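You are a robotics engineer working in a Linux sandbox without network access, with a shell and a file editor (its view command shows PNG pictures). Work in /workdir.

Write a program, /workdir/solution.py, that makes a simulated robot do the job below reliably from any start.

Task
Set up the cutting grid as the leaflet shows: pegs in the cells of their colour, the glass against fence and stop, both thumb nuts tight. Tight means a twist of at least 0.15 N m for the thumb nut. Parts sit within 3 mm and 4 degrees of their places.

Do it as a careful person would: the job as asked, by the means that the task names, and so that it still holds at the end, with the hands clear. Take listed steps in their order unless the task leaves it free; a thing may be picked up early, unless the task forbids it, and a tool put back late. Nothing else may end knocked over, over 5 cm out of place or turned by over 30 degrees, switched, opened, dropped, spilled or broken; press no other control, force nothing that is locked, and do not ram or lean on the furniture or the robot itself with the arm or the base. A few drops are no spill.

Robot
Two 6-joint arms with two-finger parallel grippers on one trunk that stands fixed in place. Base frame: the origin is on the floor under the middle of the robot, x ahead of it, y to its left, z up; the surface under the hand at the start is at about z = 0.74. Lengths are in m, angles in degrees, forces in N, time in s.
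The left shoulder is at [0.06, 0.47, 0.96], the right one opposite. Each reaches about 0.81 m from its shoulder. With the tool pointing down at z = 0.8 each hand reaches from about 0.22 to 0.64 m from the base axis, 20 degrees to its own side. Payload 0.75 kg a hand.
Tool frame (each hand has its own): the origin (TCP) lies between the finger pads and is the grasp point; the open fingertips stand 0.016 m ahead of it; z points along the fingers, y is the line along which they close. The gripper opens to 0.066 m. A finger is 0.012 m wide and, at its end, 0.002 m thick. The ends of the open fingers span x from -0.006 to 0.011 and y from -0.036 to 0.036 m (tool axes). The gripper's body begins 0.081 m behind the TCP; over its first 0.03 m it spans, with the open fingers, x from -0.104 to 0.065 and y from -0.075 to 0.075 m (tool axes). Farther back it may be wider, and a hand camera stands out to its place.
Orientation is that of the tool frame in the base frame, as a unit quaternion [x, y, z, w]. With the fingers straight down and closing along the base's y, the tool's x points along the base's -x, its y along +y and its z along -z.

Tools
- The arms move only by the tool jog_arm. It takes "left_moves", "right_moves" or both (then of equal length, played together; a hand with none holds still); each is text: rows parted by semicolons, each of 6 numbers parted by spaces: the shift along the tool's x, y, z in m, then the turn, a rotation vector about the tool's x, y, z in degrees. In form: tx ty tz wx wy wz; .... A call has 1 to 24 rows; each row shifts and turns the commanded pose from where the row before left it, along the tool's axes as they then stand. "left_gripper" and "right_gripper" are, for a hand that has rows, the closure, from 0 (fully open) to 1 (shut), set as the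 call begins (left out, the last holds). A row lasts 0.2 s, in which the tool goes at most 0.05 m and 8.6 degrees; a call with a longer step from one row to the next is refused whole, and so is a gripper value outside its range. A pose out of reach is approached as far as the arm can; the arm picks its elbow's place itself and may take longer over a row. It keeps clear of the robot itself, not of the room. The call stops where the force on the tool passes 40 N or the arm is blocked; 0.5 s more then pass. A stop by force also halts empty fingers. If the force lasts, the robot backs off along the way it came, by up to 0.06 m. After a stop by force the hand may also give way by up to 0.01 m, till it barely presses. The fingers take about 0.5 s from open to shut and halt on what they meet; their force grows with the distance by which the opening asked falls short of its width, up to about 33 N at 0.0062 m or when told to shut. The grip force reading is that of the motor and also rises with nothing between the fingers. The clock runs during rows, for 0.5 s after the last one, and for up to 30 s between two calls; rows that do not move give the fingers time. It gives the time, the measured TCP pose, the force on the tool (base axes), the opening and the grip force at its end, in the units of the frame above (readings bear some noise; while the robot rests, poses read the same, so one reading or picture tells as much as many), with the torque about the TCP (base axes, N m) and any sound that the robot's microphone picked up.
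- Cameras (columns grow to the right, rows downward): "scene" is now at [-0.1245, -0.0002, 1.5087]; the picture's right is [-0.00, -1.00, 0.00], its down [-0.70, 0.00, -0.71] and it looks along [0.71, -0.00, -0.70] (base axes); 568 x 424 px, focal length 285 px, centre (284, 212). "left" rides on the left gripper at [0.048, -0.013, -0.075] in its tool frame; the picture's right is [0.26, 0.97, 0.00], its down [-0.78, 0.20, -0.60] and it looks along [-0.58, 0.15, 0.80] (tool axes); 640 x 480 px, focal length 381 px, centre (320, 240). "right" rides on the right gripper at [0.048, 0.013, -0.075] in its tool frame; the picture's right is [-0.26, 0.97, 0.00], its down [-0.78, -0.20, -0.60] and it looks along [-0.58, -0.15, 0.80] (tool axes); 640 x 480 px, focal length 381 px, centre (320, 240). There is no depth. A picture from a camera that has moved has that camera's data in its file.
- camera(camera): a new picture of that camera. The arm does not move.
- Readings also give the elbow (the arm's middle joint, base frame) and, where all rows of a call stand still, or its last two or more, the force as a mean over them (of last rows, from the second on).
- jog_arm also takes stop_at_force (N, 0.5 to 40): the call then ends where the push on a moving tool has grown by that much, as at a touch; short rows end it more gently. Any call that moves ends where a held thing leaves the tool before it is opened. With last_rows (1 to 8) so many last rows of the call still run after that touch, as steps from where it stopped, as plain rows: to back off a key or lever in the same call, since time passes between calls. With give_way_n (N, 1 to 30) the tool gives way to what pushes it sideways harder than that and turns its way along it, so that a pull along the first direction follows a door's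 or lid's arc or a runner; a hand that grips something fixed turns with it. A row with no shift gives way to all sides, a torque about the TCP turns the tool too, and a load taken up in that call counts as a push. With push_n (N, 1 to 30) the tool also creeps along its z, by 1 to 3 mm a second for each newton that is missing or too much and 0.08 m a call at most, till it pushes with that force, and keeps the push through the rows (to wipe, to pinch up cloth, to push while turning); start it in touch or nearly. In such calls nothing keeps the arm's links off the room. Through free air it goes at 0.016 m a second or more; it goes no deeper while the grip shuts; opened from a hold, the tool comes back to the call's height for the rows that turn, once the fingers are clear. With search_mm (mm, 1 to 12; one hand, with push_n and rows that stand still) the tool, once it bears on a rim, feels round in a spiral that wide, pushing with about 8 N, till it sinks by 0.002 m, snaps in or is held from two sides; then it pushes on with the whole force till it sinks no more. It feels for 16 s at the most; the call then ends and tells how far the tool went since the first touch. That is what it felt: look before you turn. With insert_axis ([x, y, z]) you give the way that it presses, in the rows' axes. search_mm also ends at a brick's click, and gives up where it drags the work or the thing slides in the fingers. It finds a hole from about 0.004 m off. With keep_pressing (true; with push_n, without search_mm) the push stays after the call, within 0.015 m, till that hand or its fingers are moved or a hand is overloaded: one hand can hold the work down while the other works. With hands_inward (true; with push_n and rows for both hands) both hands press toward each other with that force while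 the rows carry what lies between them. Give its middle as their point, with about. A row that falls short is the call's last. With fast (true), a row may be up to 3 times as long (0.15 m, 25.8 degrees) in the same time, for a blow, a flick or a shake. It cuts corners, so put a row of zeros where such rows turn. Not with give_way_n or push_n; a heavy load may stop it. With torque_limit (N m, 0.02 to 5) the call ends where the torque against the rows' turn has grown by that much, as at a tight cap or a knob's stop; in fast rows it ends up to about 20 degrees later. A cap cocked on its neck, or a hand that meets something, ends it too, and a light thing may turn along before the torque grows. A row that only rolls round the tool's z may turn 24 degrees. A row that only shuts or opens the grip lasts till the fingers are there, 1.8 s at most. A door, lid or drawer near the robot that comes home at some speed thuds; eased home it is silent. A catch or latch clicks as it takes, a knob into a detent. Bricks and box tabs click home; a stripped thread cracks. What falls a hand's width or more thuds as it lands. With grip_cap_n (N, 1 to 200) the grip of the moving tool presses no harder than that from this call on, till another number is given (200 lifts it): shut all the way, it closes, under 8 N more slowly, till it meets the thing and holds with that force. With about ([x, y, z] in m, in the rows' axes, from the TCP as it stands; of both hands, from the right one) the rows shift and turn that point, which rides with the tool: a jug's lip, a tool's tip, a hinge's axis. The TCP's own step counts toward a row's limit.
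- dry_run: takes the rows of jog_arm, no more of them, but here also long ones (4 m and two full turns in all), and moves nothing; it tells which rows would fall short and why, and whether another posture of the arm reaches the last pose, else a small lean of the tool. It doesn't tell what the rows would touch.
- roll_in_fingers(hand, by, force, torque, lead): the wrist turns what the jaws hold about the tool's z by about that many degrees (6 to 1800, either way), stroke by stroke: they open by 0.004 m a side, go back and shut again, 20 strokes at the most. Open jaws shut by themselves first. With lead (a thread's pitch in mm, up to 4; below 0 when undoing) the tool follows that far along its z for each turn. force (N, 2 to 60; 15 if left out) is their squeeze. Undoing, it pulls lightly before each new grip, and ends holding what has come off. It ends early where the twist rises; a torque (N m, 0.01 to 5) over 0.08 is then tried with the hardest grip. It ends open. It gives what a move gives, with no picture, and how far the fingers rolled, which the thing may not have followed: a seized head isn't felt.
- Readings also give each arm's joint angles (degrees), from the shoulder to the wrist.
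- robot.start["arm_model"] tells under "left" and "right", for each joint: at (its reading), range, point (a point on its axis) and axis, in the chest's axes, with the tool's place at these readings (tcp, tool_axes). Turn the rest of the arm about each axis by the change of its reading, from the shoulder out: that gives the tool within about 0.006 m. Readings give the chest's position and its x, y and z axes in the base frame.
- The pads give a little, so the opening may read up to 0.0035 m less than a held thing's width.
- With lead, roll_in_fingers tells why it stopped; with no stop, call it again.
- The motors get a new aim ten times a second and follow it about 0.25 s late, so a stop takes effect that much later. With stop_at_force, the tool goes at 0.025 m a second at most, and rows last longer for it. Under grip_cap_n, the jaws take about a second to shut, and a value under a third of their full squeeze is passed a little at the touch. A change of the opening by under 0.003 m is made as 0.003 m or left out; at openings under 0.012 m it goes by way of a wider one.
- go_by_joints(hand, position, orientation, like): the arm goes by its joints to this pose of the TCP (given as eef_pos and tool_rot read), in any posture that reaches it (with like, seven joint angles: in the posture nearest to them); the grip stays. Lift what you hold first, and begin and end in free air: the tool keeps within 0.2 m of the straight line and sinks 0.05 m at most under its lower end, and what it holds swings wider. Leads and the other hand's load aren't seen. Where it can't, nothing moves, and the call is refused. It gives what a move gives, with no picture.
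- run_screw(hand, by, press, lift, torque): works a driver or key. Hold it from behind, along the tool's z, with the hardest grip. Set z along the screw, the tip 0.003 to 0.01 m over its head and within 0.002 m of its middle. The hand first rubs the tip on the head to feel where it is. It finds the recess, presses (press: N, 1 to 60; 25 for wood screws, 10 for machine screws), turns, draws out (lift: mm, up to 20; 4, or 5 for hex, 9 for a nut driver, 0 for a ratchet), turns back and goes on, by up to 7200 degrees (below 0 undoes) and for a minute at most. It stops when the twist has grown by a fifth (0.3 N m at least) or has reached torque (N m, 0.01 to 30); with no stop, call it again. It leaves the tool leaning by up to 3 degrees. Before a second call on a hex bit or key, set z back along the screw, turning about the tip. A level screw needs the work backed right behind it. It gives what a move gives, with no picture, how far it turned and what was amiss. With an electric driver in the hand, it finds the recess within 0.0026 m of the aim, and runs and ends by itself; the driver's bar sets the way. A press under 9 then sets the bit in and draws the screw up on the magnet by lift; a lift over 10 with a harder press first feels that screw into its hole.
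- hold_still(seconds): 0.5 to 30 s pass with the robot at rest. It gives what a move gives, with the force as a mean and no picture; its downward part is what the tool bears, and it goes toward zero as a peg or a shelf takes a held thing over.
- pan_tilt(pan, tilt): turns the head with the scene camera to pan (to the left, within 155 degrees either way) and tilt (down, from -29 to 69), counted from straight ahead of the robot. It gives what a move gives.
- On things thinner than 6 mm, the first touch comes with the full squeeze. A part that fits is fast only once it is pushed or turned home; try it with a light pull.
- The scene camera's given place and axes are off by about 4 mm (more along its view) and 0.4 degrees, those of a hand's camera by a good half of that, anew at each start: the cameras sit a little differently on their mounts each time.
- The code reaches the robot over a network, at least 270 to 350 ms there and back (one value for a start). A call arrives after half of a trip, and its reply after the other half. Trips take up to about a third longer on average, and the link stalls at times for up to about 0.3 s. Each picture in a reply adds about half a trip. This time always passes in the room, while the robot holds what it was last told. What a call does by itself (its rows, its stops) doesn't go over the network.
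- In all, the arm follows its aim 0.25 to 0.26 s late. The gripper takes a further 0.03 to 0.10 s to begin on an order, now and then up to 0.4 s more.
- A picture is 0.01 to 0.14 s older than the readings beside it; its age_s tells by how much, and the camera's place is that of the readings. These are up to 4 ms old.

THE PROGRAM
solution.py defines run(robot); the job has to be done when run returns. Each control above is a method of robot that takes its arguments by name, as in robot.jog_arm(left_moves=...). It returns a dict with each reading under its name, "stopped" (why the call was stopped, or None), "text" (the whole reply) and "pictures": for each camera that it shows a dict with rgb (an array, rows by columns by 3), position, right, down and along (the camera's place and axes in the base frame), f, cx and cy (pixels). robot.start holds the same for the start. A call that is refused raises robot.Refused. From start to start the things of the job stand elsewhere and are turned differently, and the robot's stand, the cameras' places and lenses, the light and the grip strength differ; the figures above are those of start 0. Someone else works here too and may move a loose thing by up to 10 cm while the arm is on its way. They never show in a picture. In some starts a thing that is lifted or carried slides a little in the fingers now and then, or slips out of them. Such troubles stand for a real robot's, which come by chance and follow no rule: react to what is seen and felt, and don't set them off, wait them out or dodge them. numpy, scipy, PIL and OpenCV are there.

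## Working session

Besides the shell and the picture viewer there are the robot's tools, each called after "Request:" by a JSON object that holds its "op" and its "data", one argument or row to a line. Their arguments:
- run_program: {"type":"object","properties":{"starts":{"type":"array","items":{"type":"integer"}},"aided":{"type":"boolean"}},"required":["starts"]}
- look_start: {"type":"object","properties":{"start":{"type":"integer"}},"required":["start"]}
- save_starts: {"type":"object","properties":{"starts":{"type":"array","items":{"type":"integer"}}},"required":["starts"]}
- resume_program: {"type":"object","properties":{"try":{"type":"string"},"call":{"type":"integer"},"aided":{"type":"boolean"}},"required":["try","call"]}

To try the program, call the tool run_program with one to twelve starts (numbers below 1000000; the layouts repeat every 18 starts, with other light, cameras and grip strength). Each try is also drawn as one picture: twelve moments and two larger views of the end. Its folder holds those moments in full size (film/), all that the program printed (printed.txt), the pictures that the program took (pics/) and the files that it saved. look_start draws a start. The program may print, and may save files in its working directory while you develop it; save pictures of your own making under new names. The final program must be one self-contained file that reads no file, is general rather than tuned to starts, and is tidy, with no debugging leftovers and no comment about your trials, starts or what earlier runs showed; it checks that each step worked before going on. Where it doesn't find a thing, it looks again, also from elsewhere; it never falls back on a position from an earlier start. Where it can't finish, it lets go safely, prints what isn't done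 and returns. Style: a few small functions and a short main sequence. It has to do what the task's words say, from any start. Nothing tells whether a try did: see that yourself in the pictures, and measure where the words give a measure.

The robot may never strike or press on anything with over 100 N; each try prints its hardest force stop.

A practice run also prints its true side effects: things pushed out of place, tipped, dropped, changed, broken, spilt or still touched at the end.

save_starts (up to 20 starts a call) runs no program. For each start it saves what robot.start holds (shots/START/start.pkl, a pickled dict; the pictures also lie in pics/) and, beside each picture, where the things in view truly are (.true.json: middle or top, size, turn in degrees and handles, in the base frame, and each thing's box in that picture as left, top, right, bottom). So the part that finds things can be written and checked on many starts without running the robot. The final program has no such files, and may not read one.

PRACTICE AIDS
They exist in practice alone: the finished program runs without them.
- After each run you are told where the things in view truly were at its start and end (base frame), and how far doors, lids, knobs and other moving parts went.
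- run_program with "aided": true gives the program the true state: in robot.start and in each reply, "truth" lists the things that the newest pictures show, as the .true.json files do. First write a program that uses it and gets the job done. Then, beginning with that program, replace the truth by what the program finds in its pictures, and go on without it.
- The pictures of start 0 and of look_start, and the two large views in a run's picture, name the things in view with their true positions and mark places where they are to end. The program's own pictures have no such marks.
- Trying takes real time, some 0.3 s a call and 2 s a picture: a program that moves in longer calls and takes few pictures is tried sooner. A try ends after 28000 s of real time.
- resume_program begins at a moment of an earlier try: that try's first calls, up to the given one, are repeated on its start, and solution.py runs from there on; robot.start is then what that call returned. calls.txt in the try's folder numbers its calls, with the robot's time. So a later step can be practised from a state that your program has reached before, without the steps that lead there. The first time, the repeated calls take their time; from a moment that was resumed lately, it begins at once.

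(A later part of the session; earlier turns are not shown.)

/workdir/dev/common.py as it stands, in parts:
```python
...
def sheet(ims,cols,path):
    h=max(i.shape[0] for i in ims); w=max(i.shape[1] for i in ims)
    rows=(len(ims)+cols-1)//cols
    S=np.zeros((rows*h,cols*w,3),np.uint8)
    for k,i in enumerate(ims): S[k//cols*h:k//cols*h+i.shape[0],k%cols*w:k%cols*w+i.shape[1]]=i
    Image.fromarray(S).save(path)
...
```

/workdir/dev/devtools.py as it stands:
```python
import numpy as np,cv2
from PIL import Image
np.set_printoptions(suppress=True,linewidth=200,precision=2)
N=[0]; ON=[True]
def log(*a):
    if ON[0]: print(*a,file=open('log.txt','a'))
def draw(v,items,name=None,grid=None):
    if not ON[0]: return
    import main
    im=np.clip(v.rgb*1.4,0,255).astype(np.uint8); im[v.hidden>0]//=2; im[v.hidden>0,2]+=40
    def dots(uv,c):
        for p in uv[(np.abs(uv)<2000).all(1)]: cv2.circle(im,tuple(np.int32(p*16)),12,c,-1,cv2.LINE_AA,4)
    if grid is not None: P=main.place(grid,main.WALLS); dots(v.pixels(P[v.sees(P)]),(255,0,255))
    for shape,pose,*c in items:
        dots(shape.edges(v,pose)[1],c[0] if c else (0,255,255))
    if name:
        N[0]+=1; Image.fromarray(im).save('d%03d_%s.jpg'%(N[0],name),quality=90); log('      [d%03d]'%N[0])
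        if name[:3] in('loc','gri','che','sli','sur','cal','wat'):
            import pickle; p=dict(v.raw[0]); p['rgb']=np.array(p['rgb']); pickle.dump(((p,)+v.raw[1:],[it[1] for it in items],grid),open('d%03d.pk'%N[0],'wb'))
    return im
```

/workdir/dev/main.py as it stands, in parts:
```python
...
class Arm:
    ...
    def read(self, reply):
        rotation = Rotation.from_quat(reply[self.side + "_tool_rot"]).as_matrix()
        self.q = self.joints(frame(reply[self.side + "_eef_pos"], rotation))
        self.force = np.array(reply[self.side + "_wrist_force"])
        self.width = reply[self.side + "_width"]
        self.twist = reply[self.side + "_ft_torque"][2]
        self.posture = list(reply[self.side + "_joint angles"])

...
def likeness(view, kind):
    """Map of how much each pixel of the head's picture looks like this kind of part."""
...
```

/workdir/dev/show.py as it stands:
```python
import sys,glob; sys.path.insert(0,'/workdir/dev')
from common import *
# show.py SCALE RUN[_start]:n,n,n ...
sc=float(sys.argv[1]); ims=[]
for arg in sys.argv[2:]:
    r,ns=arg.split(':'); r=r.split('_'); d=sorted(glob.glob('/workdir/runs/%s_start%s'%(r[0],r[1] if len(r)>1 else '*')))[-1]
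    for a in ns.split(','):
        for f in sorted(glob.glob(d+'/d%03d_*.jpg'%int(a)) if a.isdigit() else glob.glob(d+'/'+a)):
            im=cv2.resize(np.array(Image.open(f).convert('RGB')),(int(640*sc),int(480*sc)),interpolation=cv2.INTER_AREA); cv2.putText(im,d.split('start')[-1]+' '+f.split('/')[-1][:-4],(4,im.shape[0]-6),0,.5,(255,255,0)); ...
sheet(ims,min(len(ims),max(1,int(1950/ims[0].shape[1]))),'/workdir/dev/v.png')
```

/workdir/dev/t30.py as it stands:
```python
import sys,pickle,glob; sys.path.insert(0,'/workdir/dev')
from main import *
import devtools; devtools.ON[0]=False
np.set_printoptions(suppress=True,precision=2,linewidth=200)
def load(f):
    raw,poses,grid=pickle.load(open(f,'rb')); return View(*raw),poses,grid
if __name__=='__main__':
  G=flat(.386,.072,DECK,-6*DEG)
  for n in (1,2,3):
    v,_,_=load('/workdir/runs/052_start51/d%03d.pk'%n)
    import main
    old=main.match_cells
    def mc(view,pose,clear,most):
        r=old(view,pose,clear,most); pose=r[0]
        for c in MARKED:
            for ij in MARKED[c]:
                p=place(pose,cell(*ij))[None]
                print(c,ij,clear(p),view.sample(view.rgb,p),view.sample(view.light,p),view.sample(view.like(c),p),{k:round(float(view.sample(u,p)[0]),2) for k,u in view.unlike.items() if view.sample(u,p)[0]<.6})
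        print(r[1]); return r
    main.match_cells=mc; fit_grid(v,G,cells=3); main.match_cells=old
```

View /workdir/dev/v.png

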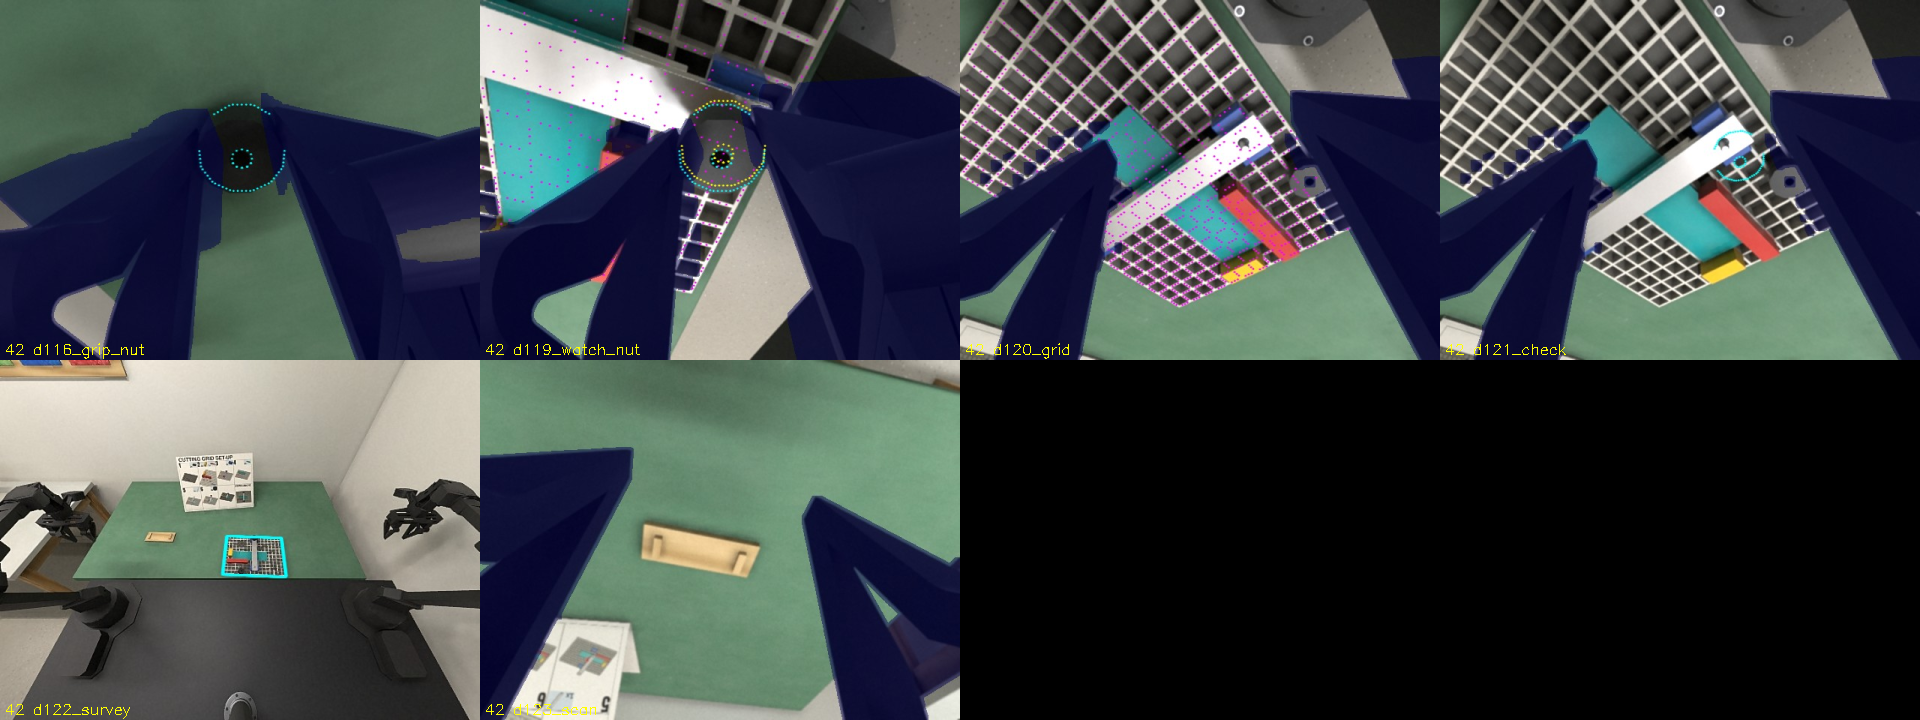

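```bash
cd /workdir/dev; W=130 ./lx 053 55 "SAVED \['glass" 0 200 | grep -vE "grid fit|scene|survey|press|at grasp" | sed -n '2,84p' | sed 's/fence\[.*foot\[[-0-9 ]*\]//'
```

```text
TRUTH grid(385 -90 9) 
===== job glass left [0.56 0.39] [ 0.37 -0.1 ]
===== slide [-0.02  0.12  0.  ] from [ 0.39 -0.09] blocking []
  in cell [-0.4  -0.03 -0.56 -0.19  0.3   0.43] [-4.  -3.3  5.1]
  slid 0.0199 [ 4.94 -4.51  0.29  0.22 -0.25 -0.13] [ -9.3 -15.    6.7]
TRUTH grid(374 26 9) 
===== job glass left [0.56 0.39] [0.36 0.01]
  locate glass 1.0 0.86 [-9.39 -4.33 18.    0.    0.    1.35] [d071]
  grasp 0.7 along -0.01 pitch 0 [-9.44 56.65 64.45 -0.   58.91 79.21] [-56.19  64.36  49.33   0.01  66.24 -65.23] 0.114
  locate glass 1.0 0.61 [-13.92  -1.12  18.    -0.    -0.     0.18] [d072]
  gripped glass 0.049 [ 0.   -1.48  0.    0.25  0.    0.04] row -1.713445392882443 [d073]
  in hand glass 0.049 -0.24
  in hand glass 0.049 -1.06
  miss [-1.41 -0.29 35.84  0.19 -0.03  0.3 ] [ 2.5 -3.6  3.8] [d074]
  in hand glass 0.049 0.33
  miss [ 0.87  0.51  6.04  0.08 -0.05  0.11] [-6.1  8.3  2.8] [d075]
  in hand glass 0.049 0.71
  miss [ 0.83 -0.05  5.67 -0.03  0.21 -0.27] [-4.8  6.4  2.6] [d076]
  in hand glass 0.049 1.35
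  miss [ 0.34 -0.24  4.55 -0.27  0.84  0.06] [-8.  10.   2.7] [d077]
  in hand glass 0.049 1.87
  miss [ 0.58 -0.41  4.03 -0.7   0.84 -0.25] [ 2.5 -0.8  2.9] [d078]
  in hand glass 0.049 5.31 [d079]
TROUBLE the glass has slipped in the fingers
===== aside glass True None
TRUTH grid(374 25 9) 
===== job glass left [0.56 0.39] [0.36 0.01]
  locate glass 1.0 0.74 [-11.36  -4.82  18.     0.     0.     1.04] [d082]
  grasp 0.7 along -0.01 pitch 0 [-9.3  56.22 65.3  -0.   58.48 79.66] [-56.23  64.62  48.79   0.03  66.52 -65.46] 0.114
  locate glass 1.0 0.61 [-12.98  -1.12  18.     0.    -0.     0.26] [d083]
  gripped glass 0.049 [ 0.   -1.64  0.    0.4  -0.    0.07] row -2.033215188542803 [d084]
  in hand glass 0.049 0.1
  in hand glass 0.049 0.81
  miss [ 1.79 -1.7  35.1  -0.34 -0.32 -0.05] [-1.1  0.2  1.5] [d085]
  in hand glass 0.049 0.61
  miss [ 0.04 -0.77  7.26  0.17  0.04  0.3 ] [-8.9 13.1  2.3] [d086]
  in hand glass 0.049 -0.87
  miss [ 0.37 -0.26  4.85  0.42  0.03 -0.05] [-9.1 13.8  1.6] [d087]
  in hand glass 0.049 -0.19
  miss [ 0.5  -0.47  4.07  0.36  0.12 -0.2 ] [-6.5 10.1  3.1] [d088]
  in hand glass 0.049 -0.94
  miss [-0.52 -0.46  3.6  -0.3   0.73  0.03] [-0.8  3.3  4. ] [d089]
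  in hand glass 0.049 4.49 [d090]
TROUBLE the glass has slipped in the fingers
===== aside glass True None
TRUTH grid(374 21 10) 
===== job glass left [0.55 0.39] [0.36 0.01]
  locate glass 0.87 0.79 [-7.91 -3.35 18.   -0.    0.    1.15] [d093]
  grasp 0.7 along -0.01 pitch 0 [-9.25 55.63 66.48 -0.   57.89 79.6 ] [-56.44  65.26  47.49   0.04  67.17 -65.95] 0.114
  locate glass 1.0 0.71 [-14.12  -1.35  18.     0.    -0.     0.24] [d094]
  gripped glass 0.049 [ 0.   -1.09  0.   -0.01  0.   -0.34] row -0.5822065648908537 [d095]
  in hand glass 0.049 -0.18
  in hand glass 0.049 -0.94
  miss [ 0.82  0.43 33.01 -0.09 -0.25 -0.18] [-1.2 -0.1  2.3] [d096]
  in hand glass 0.049 0.78
  miss [ 0.04  0.22  7.99 -0.2  -0.02  0.05] [ 1.5 -3.5  3.4] [d097]
  in hand glass 0.049 2.02
  miss [-1.38  2.51  2.09  0.61  0.43  0.35] [-8.4 13.8  2.2] [d098]
  in hand glass 0.049 1.34
  miss [-0.53 -0.39  1.94 -0.16  0.22 -0.21] [-5.6 11.   2.5] [d099]
  in hand glass 0.049 1.08
  miss [-0.36 -0.45  1.68 -0.4   0.12 -0.34] [0.9 1.  6. ] [d100]
  locate glass 1.0 0.93 [ 2.22 -0.41  0.    0.   -0.   -0.75] [d102]
  CHECK glass 1 [ 2.12 -0.77 -0.75]
TROUBLE the glass does not sit right
TRUTH grid(374 20 10)  glass[-21 -10 0 -1]
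===== job glass left [0.37 0.01] [0.36 0.01]
  locate glass 1.0 0.94 [-10.79  -5.92   0.    -0.    -0.     2.88] [d105]
  grasp 0.6 along 0.01 pitch 0 [-56.27  66.13  45.9   -0.    67.97 -65.15] [-56.44  65.47  47.07   0.03  67.42 -66.07] 0.112
  locate glass 1.0 0.71 [-0.67  0.84  0.   -0.   -0.   -0.29] [d106]
  gripped glass 0.049 [ 0.   -0.29  0.   -0.28 -0.   -0.15] row 2.0161173011082436 [d107]
  in hand glass 0.049 -1.23
  in hand glass 0.049 -1.05
  miss [-1.55  1.48 35.12  0.51  0.01  0.11] [-0.2  0.8  1.8] [d108]
  in hand glass 0.049 -1.72
  miss [-0.55  2.36  4.19  0.49  0.29 -0.06] [ 2.1 -4.   1.8] [d109]
  in hand glass 0.049 -3.11
  miss [0.31 2.7  3.95 0.62 0.26 0.11] [-9.2 14.6  1.4] [d110]
  in hand glass 0.049 -0.43
  miss [ 0.25 -0.2   3.01 -0.18  0.4  -0.24] [-3.7  6.9  3.4] [d111]
  in hand glass 0.049 -1.81
  miss [ 0.08 -0.34  2.63 -0.84  0.99 -0.26] [-3.9  7.6  2.6] [d112]
  in hand glass 0.049 -1.74
```

```bash
cd /workdir/dev; ./lx 053 68 "was stopped" 6 3; grep -n "out of reach\|blocked\|stopped" ../runs/053_start68/jog.txt | cut -c1-420 | head -5; ./lx 053 39 "nut is not where" 6 10 | grep -v "grid fit"
```

```text
  locate bar 0.99 1.0 [-0.49  0.38  0.   -0.   -0.   -0.  ] [d080]
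   press 1.0 [0.9 0.2 4.1]
   press -0.1 [1.5 0.7 4.4]
  at grasp [-1.15  0.56  0.42 -0.19  0.16 -0.05] [1.5 0.7 4.4]
  gripped bar 0.0235 [ 0.    0.35  0.    0.09 -0.   -0.03] row -1.4709474210987317 [d081]
  in hand bar 0.0235 0.12
TROUBLE the right arm was stopped on its way
TRUTH grid(371 -10 -6) fence[-82 -45 -10 0] stop[-118 -0 -10 0] foot[-1 -81 -10 0] foot[-1 81 -10 0] glass[-23 -10 0 0]
  survey [-0.03 -2.7   0.23]
  scene bar [(array([ 0.42, -0.44]), 1.7)]
283:right 18 aim [ 56.3   57.78  46.38   1.59  71.8  -30.45] lag [ 42.94  32.46 -59.24   0.39  25.31 -23.52] [ 407.  -387.   839.8] [6.4 0.7 1. ] 0.09 0.0 {} stopped in row 5 (right hand): the held thing left the tool; the commanded pose is now the measured one ['stopped in row 5 (right hand): the held thing left the tool; the commanded pose is now the measured one']
482:right 24 aim [ 55.37  60.58  48.7    1.55  66.85 120.  ] lag [ -0.02  -1.31  -0.08   0.25  -0.64 139.15] [369.2 -19.3 797.7] [4.  7.3 1.9] -0.16 0.0249 {'torque_limit': 0.13} stopped in row 11 (right hand): the torque grew by the amount asked; the commanded pose is now the measured one ['stopped in row 11 (right hand): the torque grew by the amount asked; the commanded pose is now the measured one']
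579:right 24 aim [ 44.01  37.76  92.42   1.71  45.57 120.  ] lag [  0.19  -1.03  -0.47  -0.09   0.22 147.79] [ 358.6 -180.   798.5] [ 4.1  3.  -0.1] -0.11 0.0249 {'torque_limit': 0.13} stopped in row 11 (right hand): the torque grew by the amount asked; the commanded pose is now the measured one ['stopped in row 11 (right hand): the torque grew by the amount asked; the commanded pose is now the measured one']
  scene nut [] [d107]
  scene nut [] [d108]
  scene nut [(array([0.4, 0.1]), 0.5), (array([1.03, 0.26]), 1.76)] [d109]
===== job nut 2 left [0.4 0.1] [ 0.26 -0.04]
  locate nut 0.29 0.5 [ 10.81  10.96  -0.    -0.    -0.   -52.79] [d111]
TROUBLE the nut is not where it was seen
TRUTH grid(344 -30 -84) fence[-81 -46 -10 0] stop[-118 -1 -10 0] foot[-1 81 -10 0] foot[-1 -81 -10 0] glass[-23 -11 0 0] bar[-1 0 4 0] nut[-1 81 18 10
  survey [ 0.29 -1.26  1.07]
  scene nut [] [d112]
  scene nut [] [d113]
  scene nut [] [d114]
  scene nut [(array([0.39, 0.08]), 0.54), (array([0.4, 0.1]), 0.51), (array([1.03, 0.26]), 1.71)] [d115]
===== job nut 2 left [0.39 0.08] [ 0.26 -0.04]
  locate nut 0.28 0.46 [ 26.05  29.44  -0.    -0.    -0.   -46.82] [d117]
TROUBLE the nut is not where it was seen
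```

```bash
cd /workdir/dev; python show.py 0.75 053_55:73,78,79,100,102,106 053_39:107,109,115; ./lx 053 39 "nut is not where" 0 22 2 | grep -E "scene|job|TRUTH" | cut -c1-100;  ./lx 053 55 "glass does not sit" 12 1 2 | grep -v "grid fit"; ./lx 053 55 "CHECK glass" 8 3 3 | grep -v "grid fit"
```

```text
TRUTH grid(344 -30 -84) fence[-81 -46 -10 0] stop[-118 -1 -10 0] foot[-1 81 -10 0] foot[-1 -81 -10 0
  scene nut [] [d118]
  scene nut [] [d119]
  scene nut [] [d120]
  scene nut [] [d121]
  scene nut [(array([1.07, 0.21]), 1.74)] [d122]
  scene nut [(array([ 0.42, -0.47]), 1.54)] [d123]
===== job nut 2 right [ 0.42 -0.47] [ 0.26 -0.04]
  miss [ 0.05 -0.21  2.05 -0.94  1.27 -0.15] [-7.6 13.7  3.3] [d113]
  in hand glass 0.049 0.87
  miss [ 0.08 -0.38  1.68 -1.63  1.54 -0.21] [ 6.1 -4.1  5.1] [d114]
   press 0.1 [0.5 4.5 4.5]
  in hand glass 0.049 1.76
  miss [ 0.07 -0.31  1.3  -1.65  1.55 -0.21] [0.5 4.5 4.5] [d115]
  locate glass 1.0 0.92 [ 1.22 -0.72  0.    0.   -0.   -1.67] [d117]
  CHECK glass 1 [ 1.07 -0.93 -1.67]
TROUBLE the glass does not sit right
TRUTH grid(373 16 10) fence[-80 -46 -10 0] stop[-117 -1 -10 0] foot[1 -80 -10 0] foot[0 81 -10 0] glass[-22 -12 0 -1]
  miss [-1.21 -0.42  3.11  0.16  0.28 -0.12] [ 2.9 -3.3  3.7] [d144]
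   press -0.0 [ 1.8 -3.3  2.9]
  in hand glass 0.049 0.78
  miss [-1.33 -0.37  2.41  0.11  0.33 -0.08] [ 1.8 -3.3  2.9] [d145]
  locate glass 0.99 0.94 [ 1.1  -0.44 -0.    0.   -0.   -0.77] [d147]
  CHECK glass 1 [ 1.01 -0.63 -0.77]
SAVED ['bar'] t 1486.4
TRUTH grid(367 12 10) fence[-81 -46 -10 0] stop[-118 -1 -10 0] foot[1 -80 -10 0] foot[-1 81 -10 0] glass[-23 -11 0 0]
  survey [ 2.09  0.02 -0.37]
```

View /workdir/dev/v.png

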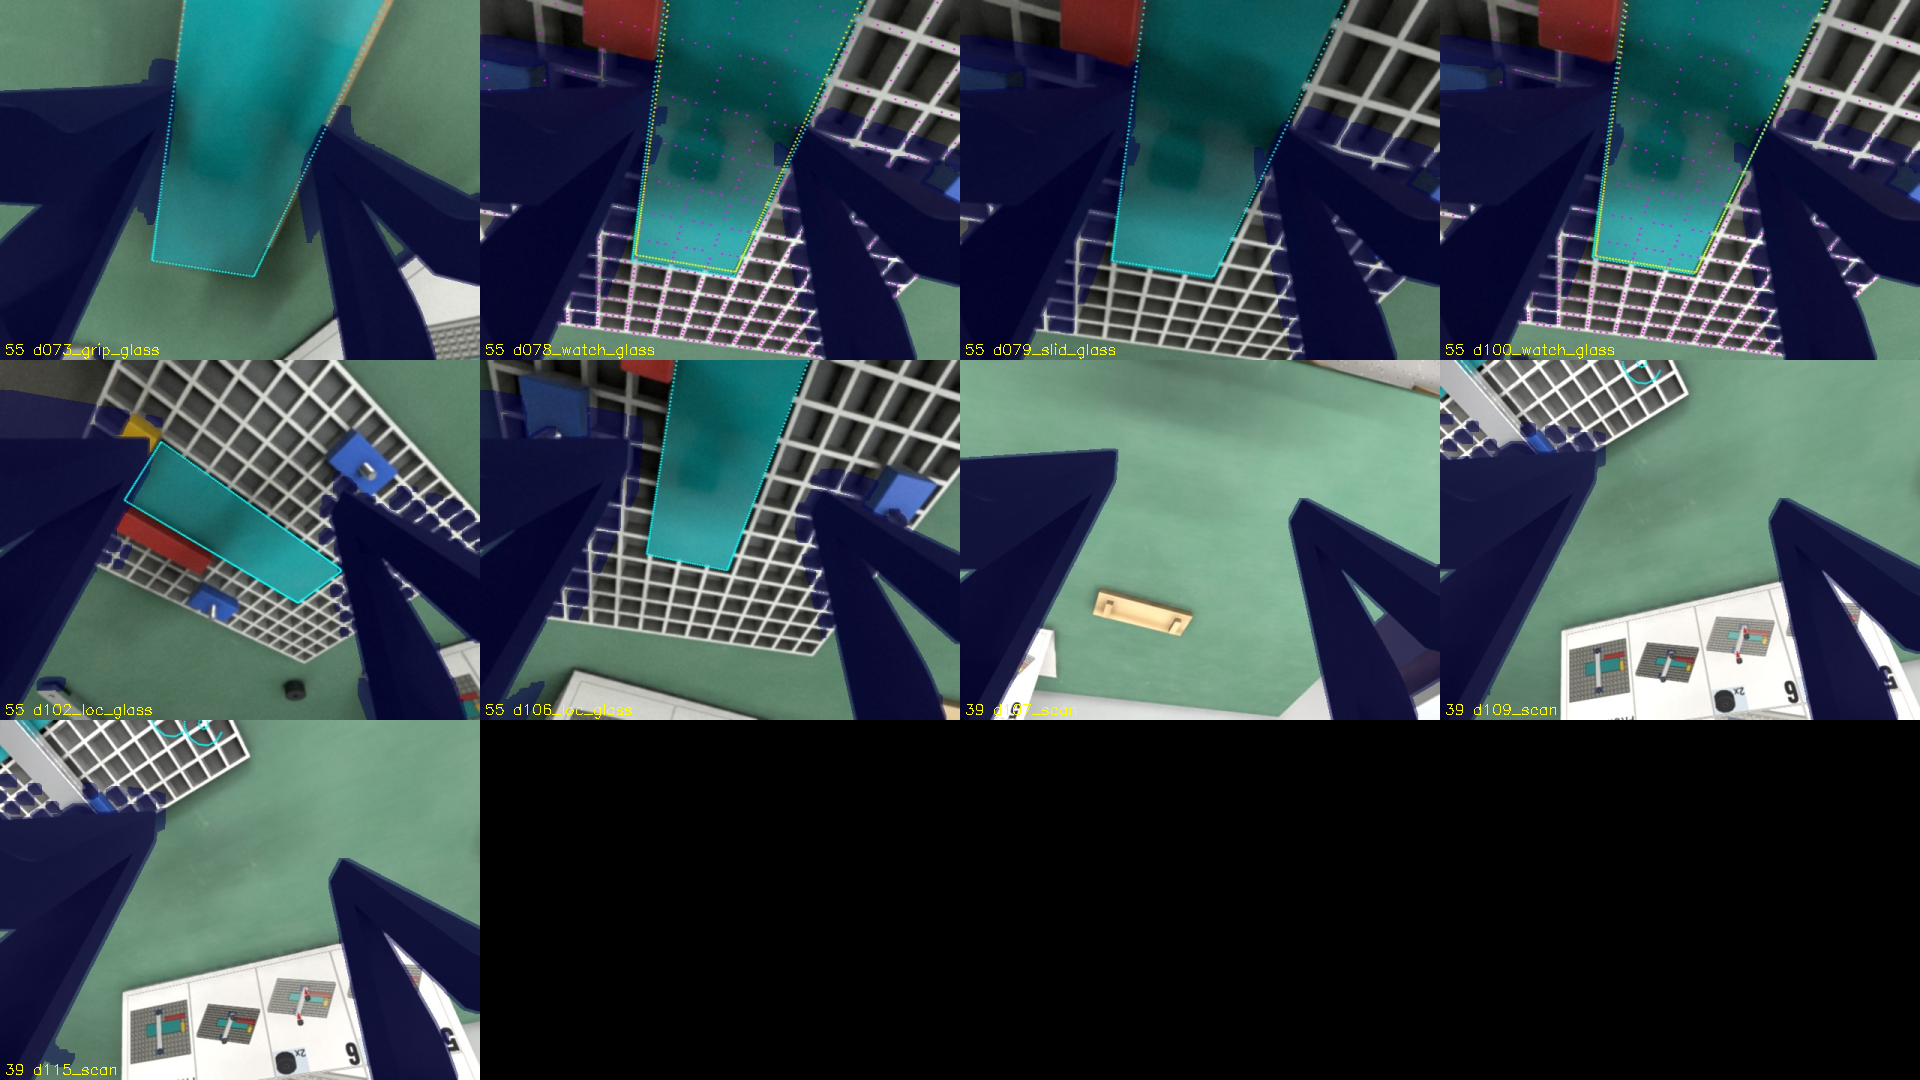

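```bash
cd /workdir/dev; python - <<'EOF'
import glob,re
for f in sorted(glob.glob('/workdir/runs/05[23]_start*/log.txt')):
    L=open(f).read().split('\n'); ms=[]; row=None
    for i,l in enumerate(L):
        if 'gripped glass' in l: ms=[]; row=float(l.split()[-1])
        if l.startswith('  miss'): ms.append([float(x) for x in re.findall(r'-?\d+\.\d*',l)[:6]])
        if 'CHECK glass' in l:
            t=[x for x in L[i:] if x.startswith('TRUTH')][0]; e=[x for x in L if x.startswith('TRUTH')][-1]
            g=lambda t:(re.findall(r'glass\[[^\]]*\]',t)+[''])[0][5:]
            print(f[14:25],'row %.1f'%row,' '.join('(%.1f %.1f %.1f)'%tuple(m[:3]) for m in ms[2:]),'|',l[15:],g(t),g(e))
EOF
```

```text
052_start39 row -0.2 (-0.0 0.1 5.2) (-0.2 -0.6 4.9) (0.1 -1.0 2.8) |  [ 0.12  0.81 -0.11] [-23 -12 0 0] [-23 -10 0 -1]
052_start42 row 0.7 (1.9 1.1 4.5) (2.1 -0.6 2.4) (1.8 -0.8 1.7) (1.5 -1.0 1.9) (1.3 -1.1 2.1) (1.6 -0.9 1.9) |  [ 0.31  0.46 -0.07] [-23 -11 0 -1] [-24 -11 0 0]
052_start43 row 1.2 (0.7 1.6 4.0) (0.5 -0.1 3.5) (0.4 -0.3 3.1) (0.3 -0.4 3.0) (0.3 -0.4 2.9) (0.4 -0.4 2.6) |  [ 0.04 -0.43 -0.26] [-23 -11 0 0] [-23 -12 0 0]
052_start44 row -1.9 (-0.3 0.3 4.0) (0.1 -0.2 3.7) (-0.3 -0.3 3.3) (-1.0 -0.2 1.3) |  [ 0.15  0.42 -0.24] [-23 -11 0 0] [-23 -11 0 0]
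052_start46 row 1.3 (2.7 0.9 7.2) (0.5 -1.1 5.8) (0.4 -1.2 4.8) (0.4 -1.5 3.9) (0.4 -1.3 3.1) (0.4 -1.3 3.1) |  [ 0.34  0.52 -0.33] [-23 -12 0 0] [-23 -11 0 0]
052_start47 row 0.2 (-0.1 1.2 5.4) (-0.2 -0.5 3.0) (-0.2 -0.5 1.2) |  [-0.11  0.51 -0.26] [-23 -11 0 0] [-23 -11 0 0]
052_start49 row -0.1 (0.7 0.3 6.1) (-0.3 -0.3 3.5) (-0.2 -0.5 0.8) |  [ 0.12 -0.23 -0.31] [-23 -11 0 -1] [-23 -11 0 0]
052_start52 row 1.0 (1.1 0.1 4.4) (-0.4 -0.9 3.4) (-0.3 -0.7 1.1) |  [-0.06  0.3  -0.34] [-23 -12 0 0] [-24 -11 0 0]
052_start53 row 0.7 (2.1 1.9 6.2) (-1.4 -1.0 1.7) (-1.4 -1.0 1.0) |  [-0.18  0.74 -0.06] [-23 -11 0 0] [-23 -12 0 0]
053_start39 row 0.2 (0.5 1.4 5.8) (-0.3 -0.7 4.4) (0.1 -1.1 2.3) |  [ 0.13  0.73 -0.23] [-23 -11 0 0] [-23 -10 0 -1]
053_start41 row -1.0 (-0.0 -0.5 4.3) (-0.7 -0.9 3.9) (-0.7 -0.8 1.9) |  [-0.04  0.34 -0.15] [-23 -11 0 -1] [-23 -11 0 0]
053_start42 row 0.8 (1.7 1.6 6.3) (1.7 -0.8 4.8) (1.8 -0.7 3.2) (1.4 -1.0 3.2) (1.2 -1.1 2.7) (1.2 -1.1 2.7) |  [ 0.32  0.41 -0.07] [-23 -11 0 -1] [-22 -10 0 -1]
053_start43 row 0.7 (0.1 0.3 4.3) (0.1 0.4 2.3) (0.1 0.2 1.0) (-0.0 -0.0 0.7) (-0.0 -0.0 0.6) (-0.0 -0.0 0.5) |  [-0.13 -0.43 -0.04] [-23 -11 0 0] [-23 -11 0 0]
053_start44 row -1.5 (-1.4 -0.1 3.6) (-1.4 -0.0 3.4) (-1.3 -0.0 1.9) |  [-0.2   0.43 -0.34] [-23 -11 0 0] [-23 -11 0 0]
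053_start49 row 0.7 (1.4 -0.9 5.5) (0.8 -0.8 3.4) (-0.7 -0.7 1.9) (-0.5 -0.8 1.4) |  [ 0.15 -0.49 -0.28] [-23 -11 0 0] [-22 -11 0 0]
053_start51 row -2.2 (0.3 -0.6 7.1) (-0.3 -0.8 6.5) (-1.3 -0.6 2.1) |  [ 0.6  -0.37 -0.67] [-23 -11 0 0] [-22 -11 0 0]
053_start55 row -0.6 (-1.4 2.5 2.1) (-0.5 -0.4 1.9) (-0.4 -0.5 1.7) |  [ 2.12 -0.77 -0.75] [-21 -10 0 -1] [-22 -11 0 -1]
053_start55 row 2.0 (0.3 2.7 4.0) (0.2 -0.2 3.0) (0.1 -0.3 2.6) (0.1 -0.2 2.0) (0.1 -0.4 1.7) (0.1 -0.3 1.3) |  [ 1.07 -0.93 -1.67] [-22 -12 0 -1] [-22 -11 0 -1]
053_start55 row -1.8 (0.9 -0.4 8.1) (-1.2 -0.4 3.1) (-1.3 -0.4 2.4) |  [ 1.01 -0.63 -0.77] [-23 -11 0 0] [-22 -11 0 -1]
053_start58 row -0.2 (-0.1 0.1 3.0) (-0.6 -0.6 2.2) (-0.7 -0.8 1.6) |  [-0.09  0.54 -0.36] [-23 -12 0 0] [-23 -11 0 0]
053_start68 row -2.5 (-0.6 0.8 4.2) (-0.4 -0.4 3.3) (-0.7 -0.1 1.8) |  [ 1.13  0.24 -0.18] [-22 -11 0 0] [-22 -11 0 0]
```

```bash
cd /workdir/dev; cat > t32.py <<'EOF'
from t30 import *
from common import sheet
import main
ims=[]
for r,n in (('053_start39',106),('053_start42',122)):
    v,ps,_=load('/workdir/runs/%s/d%03d.pk'%(r,n))
    im=np.clip(v.rgb*1.4,0,255).astype(np.uint8)[170:290,250:500]; lk=np.uint8(likeness(v,'nut')*255)[170:290,250:500]
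    ims+=[cv2.resize(im,None,fx=3.8,fy=3.8,interpolation=cv2.INTER_NEAREST),cv2.resize(np.dstack([lk]*3),None,fx=3.8,fy=3.8,interpolation=cv2.INTER_NEAREST)]
sheet(ims,2,'v.png')
EOF
ls ../runs/053_start39/d10[3-6]*; python t32.py
```

```text
../runs/053_start39/d103_scan.jpg
../runs/053_start39/d104_scan.jpg
../runs/053_start39/d105.pk
../runs/053_start39/d105_grid.jpg
../runs/053_start39/d106.pk
../runs/053_start39/d106_survey.jpg
```

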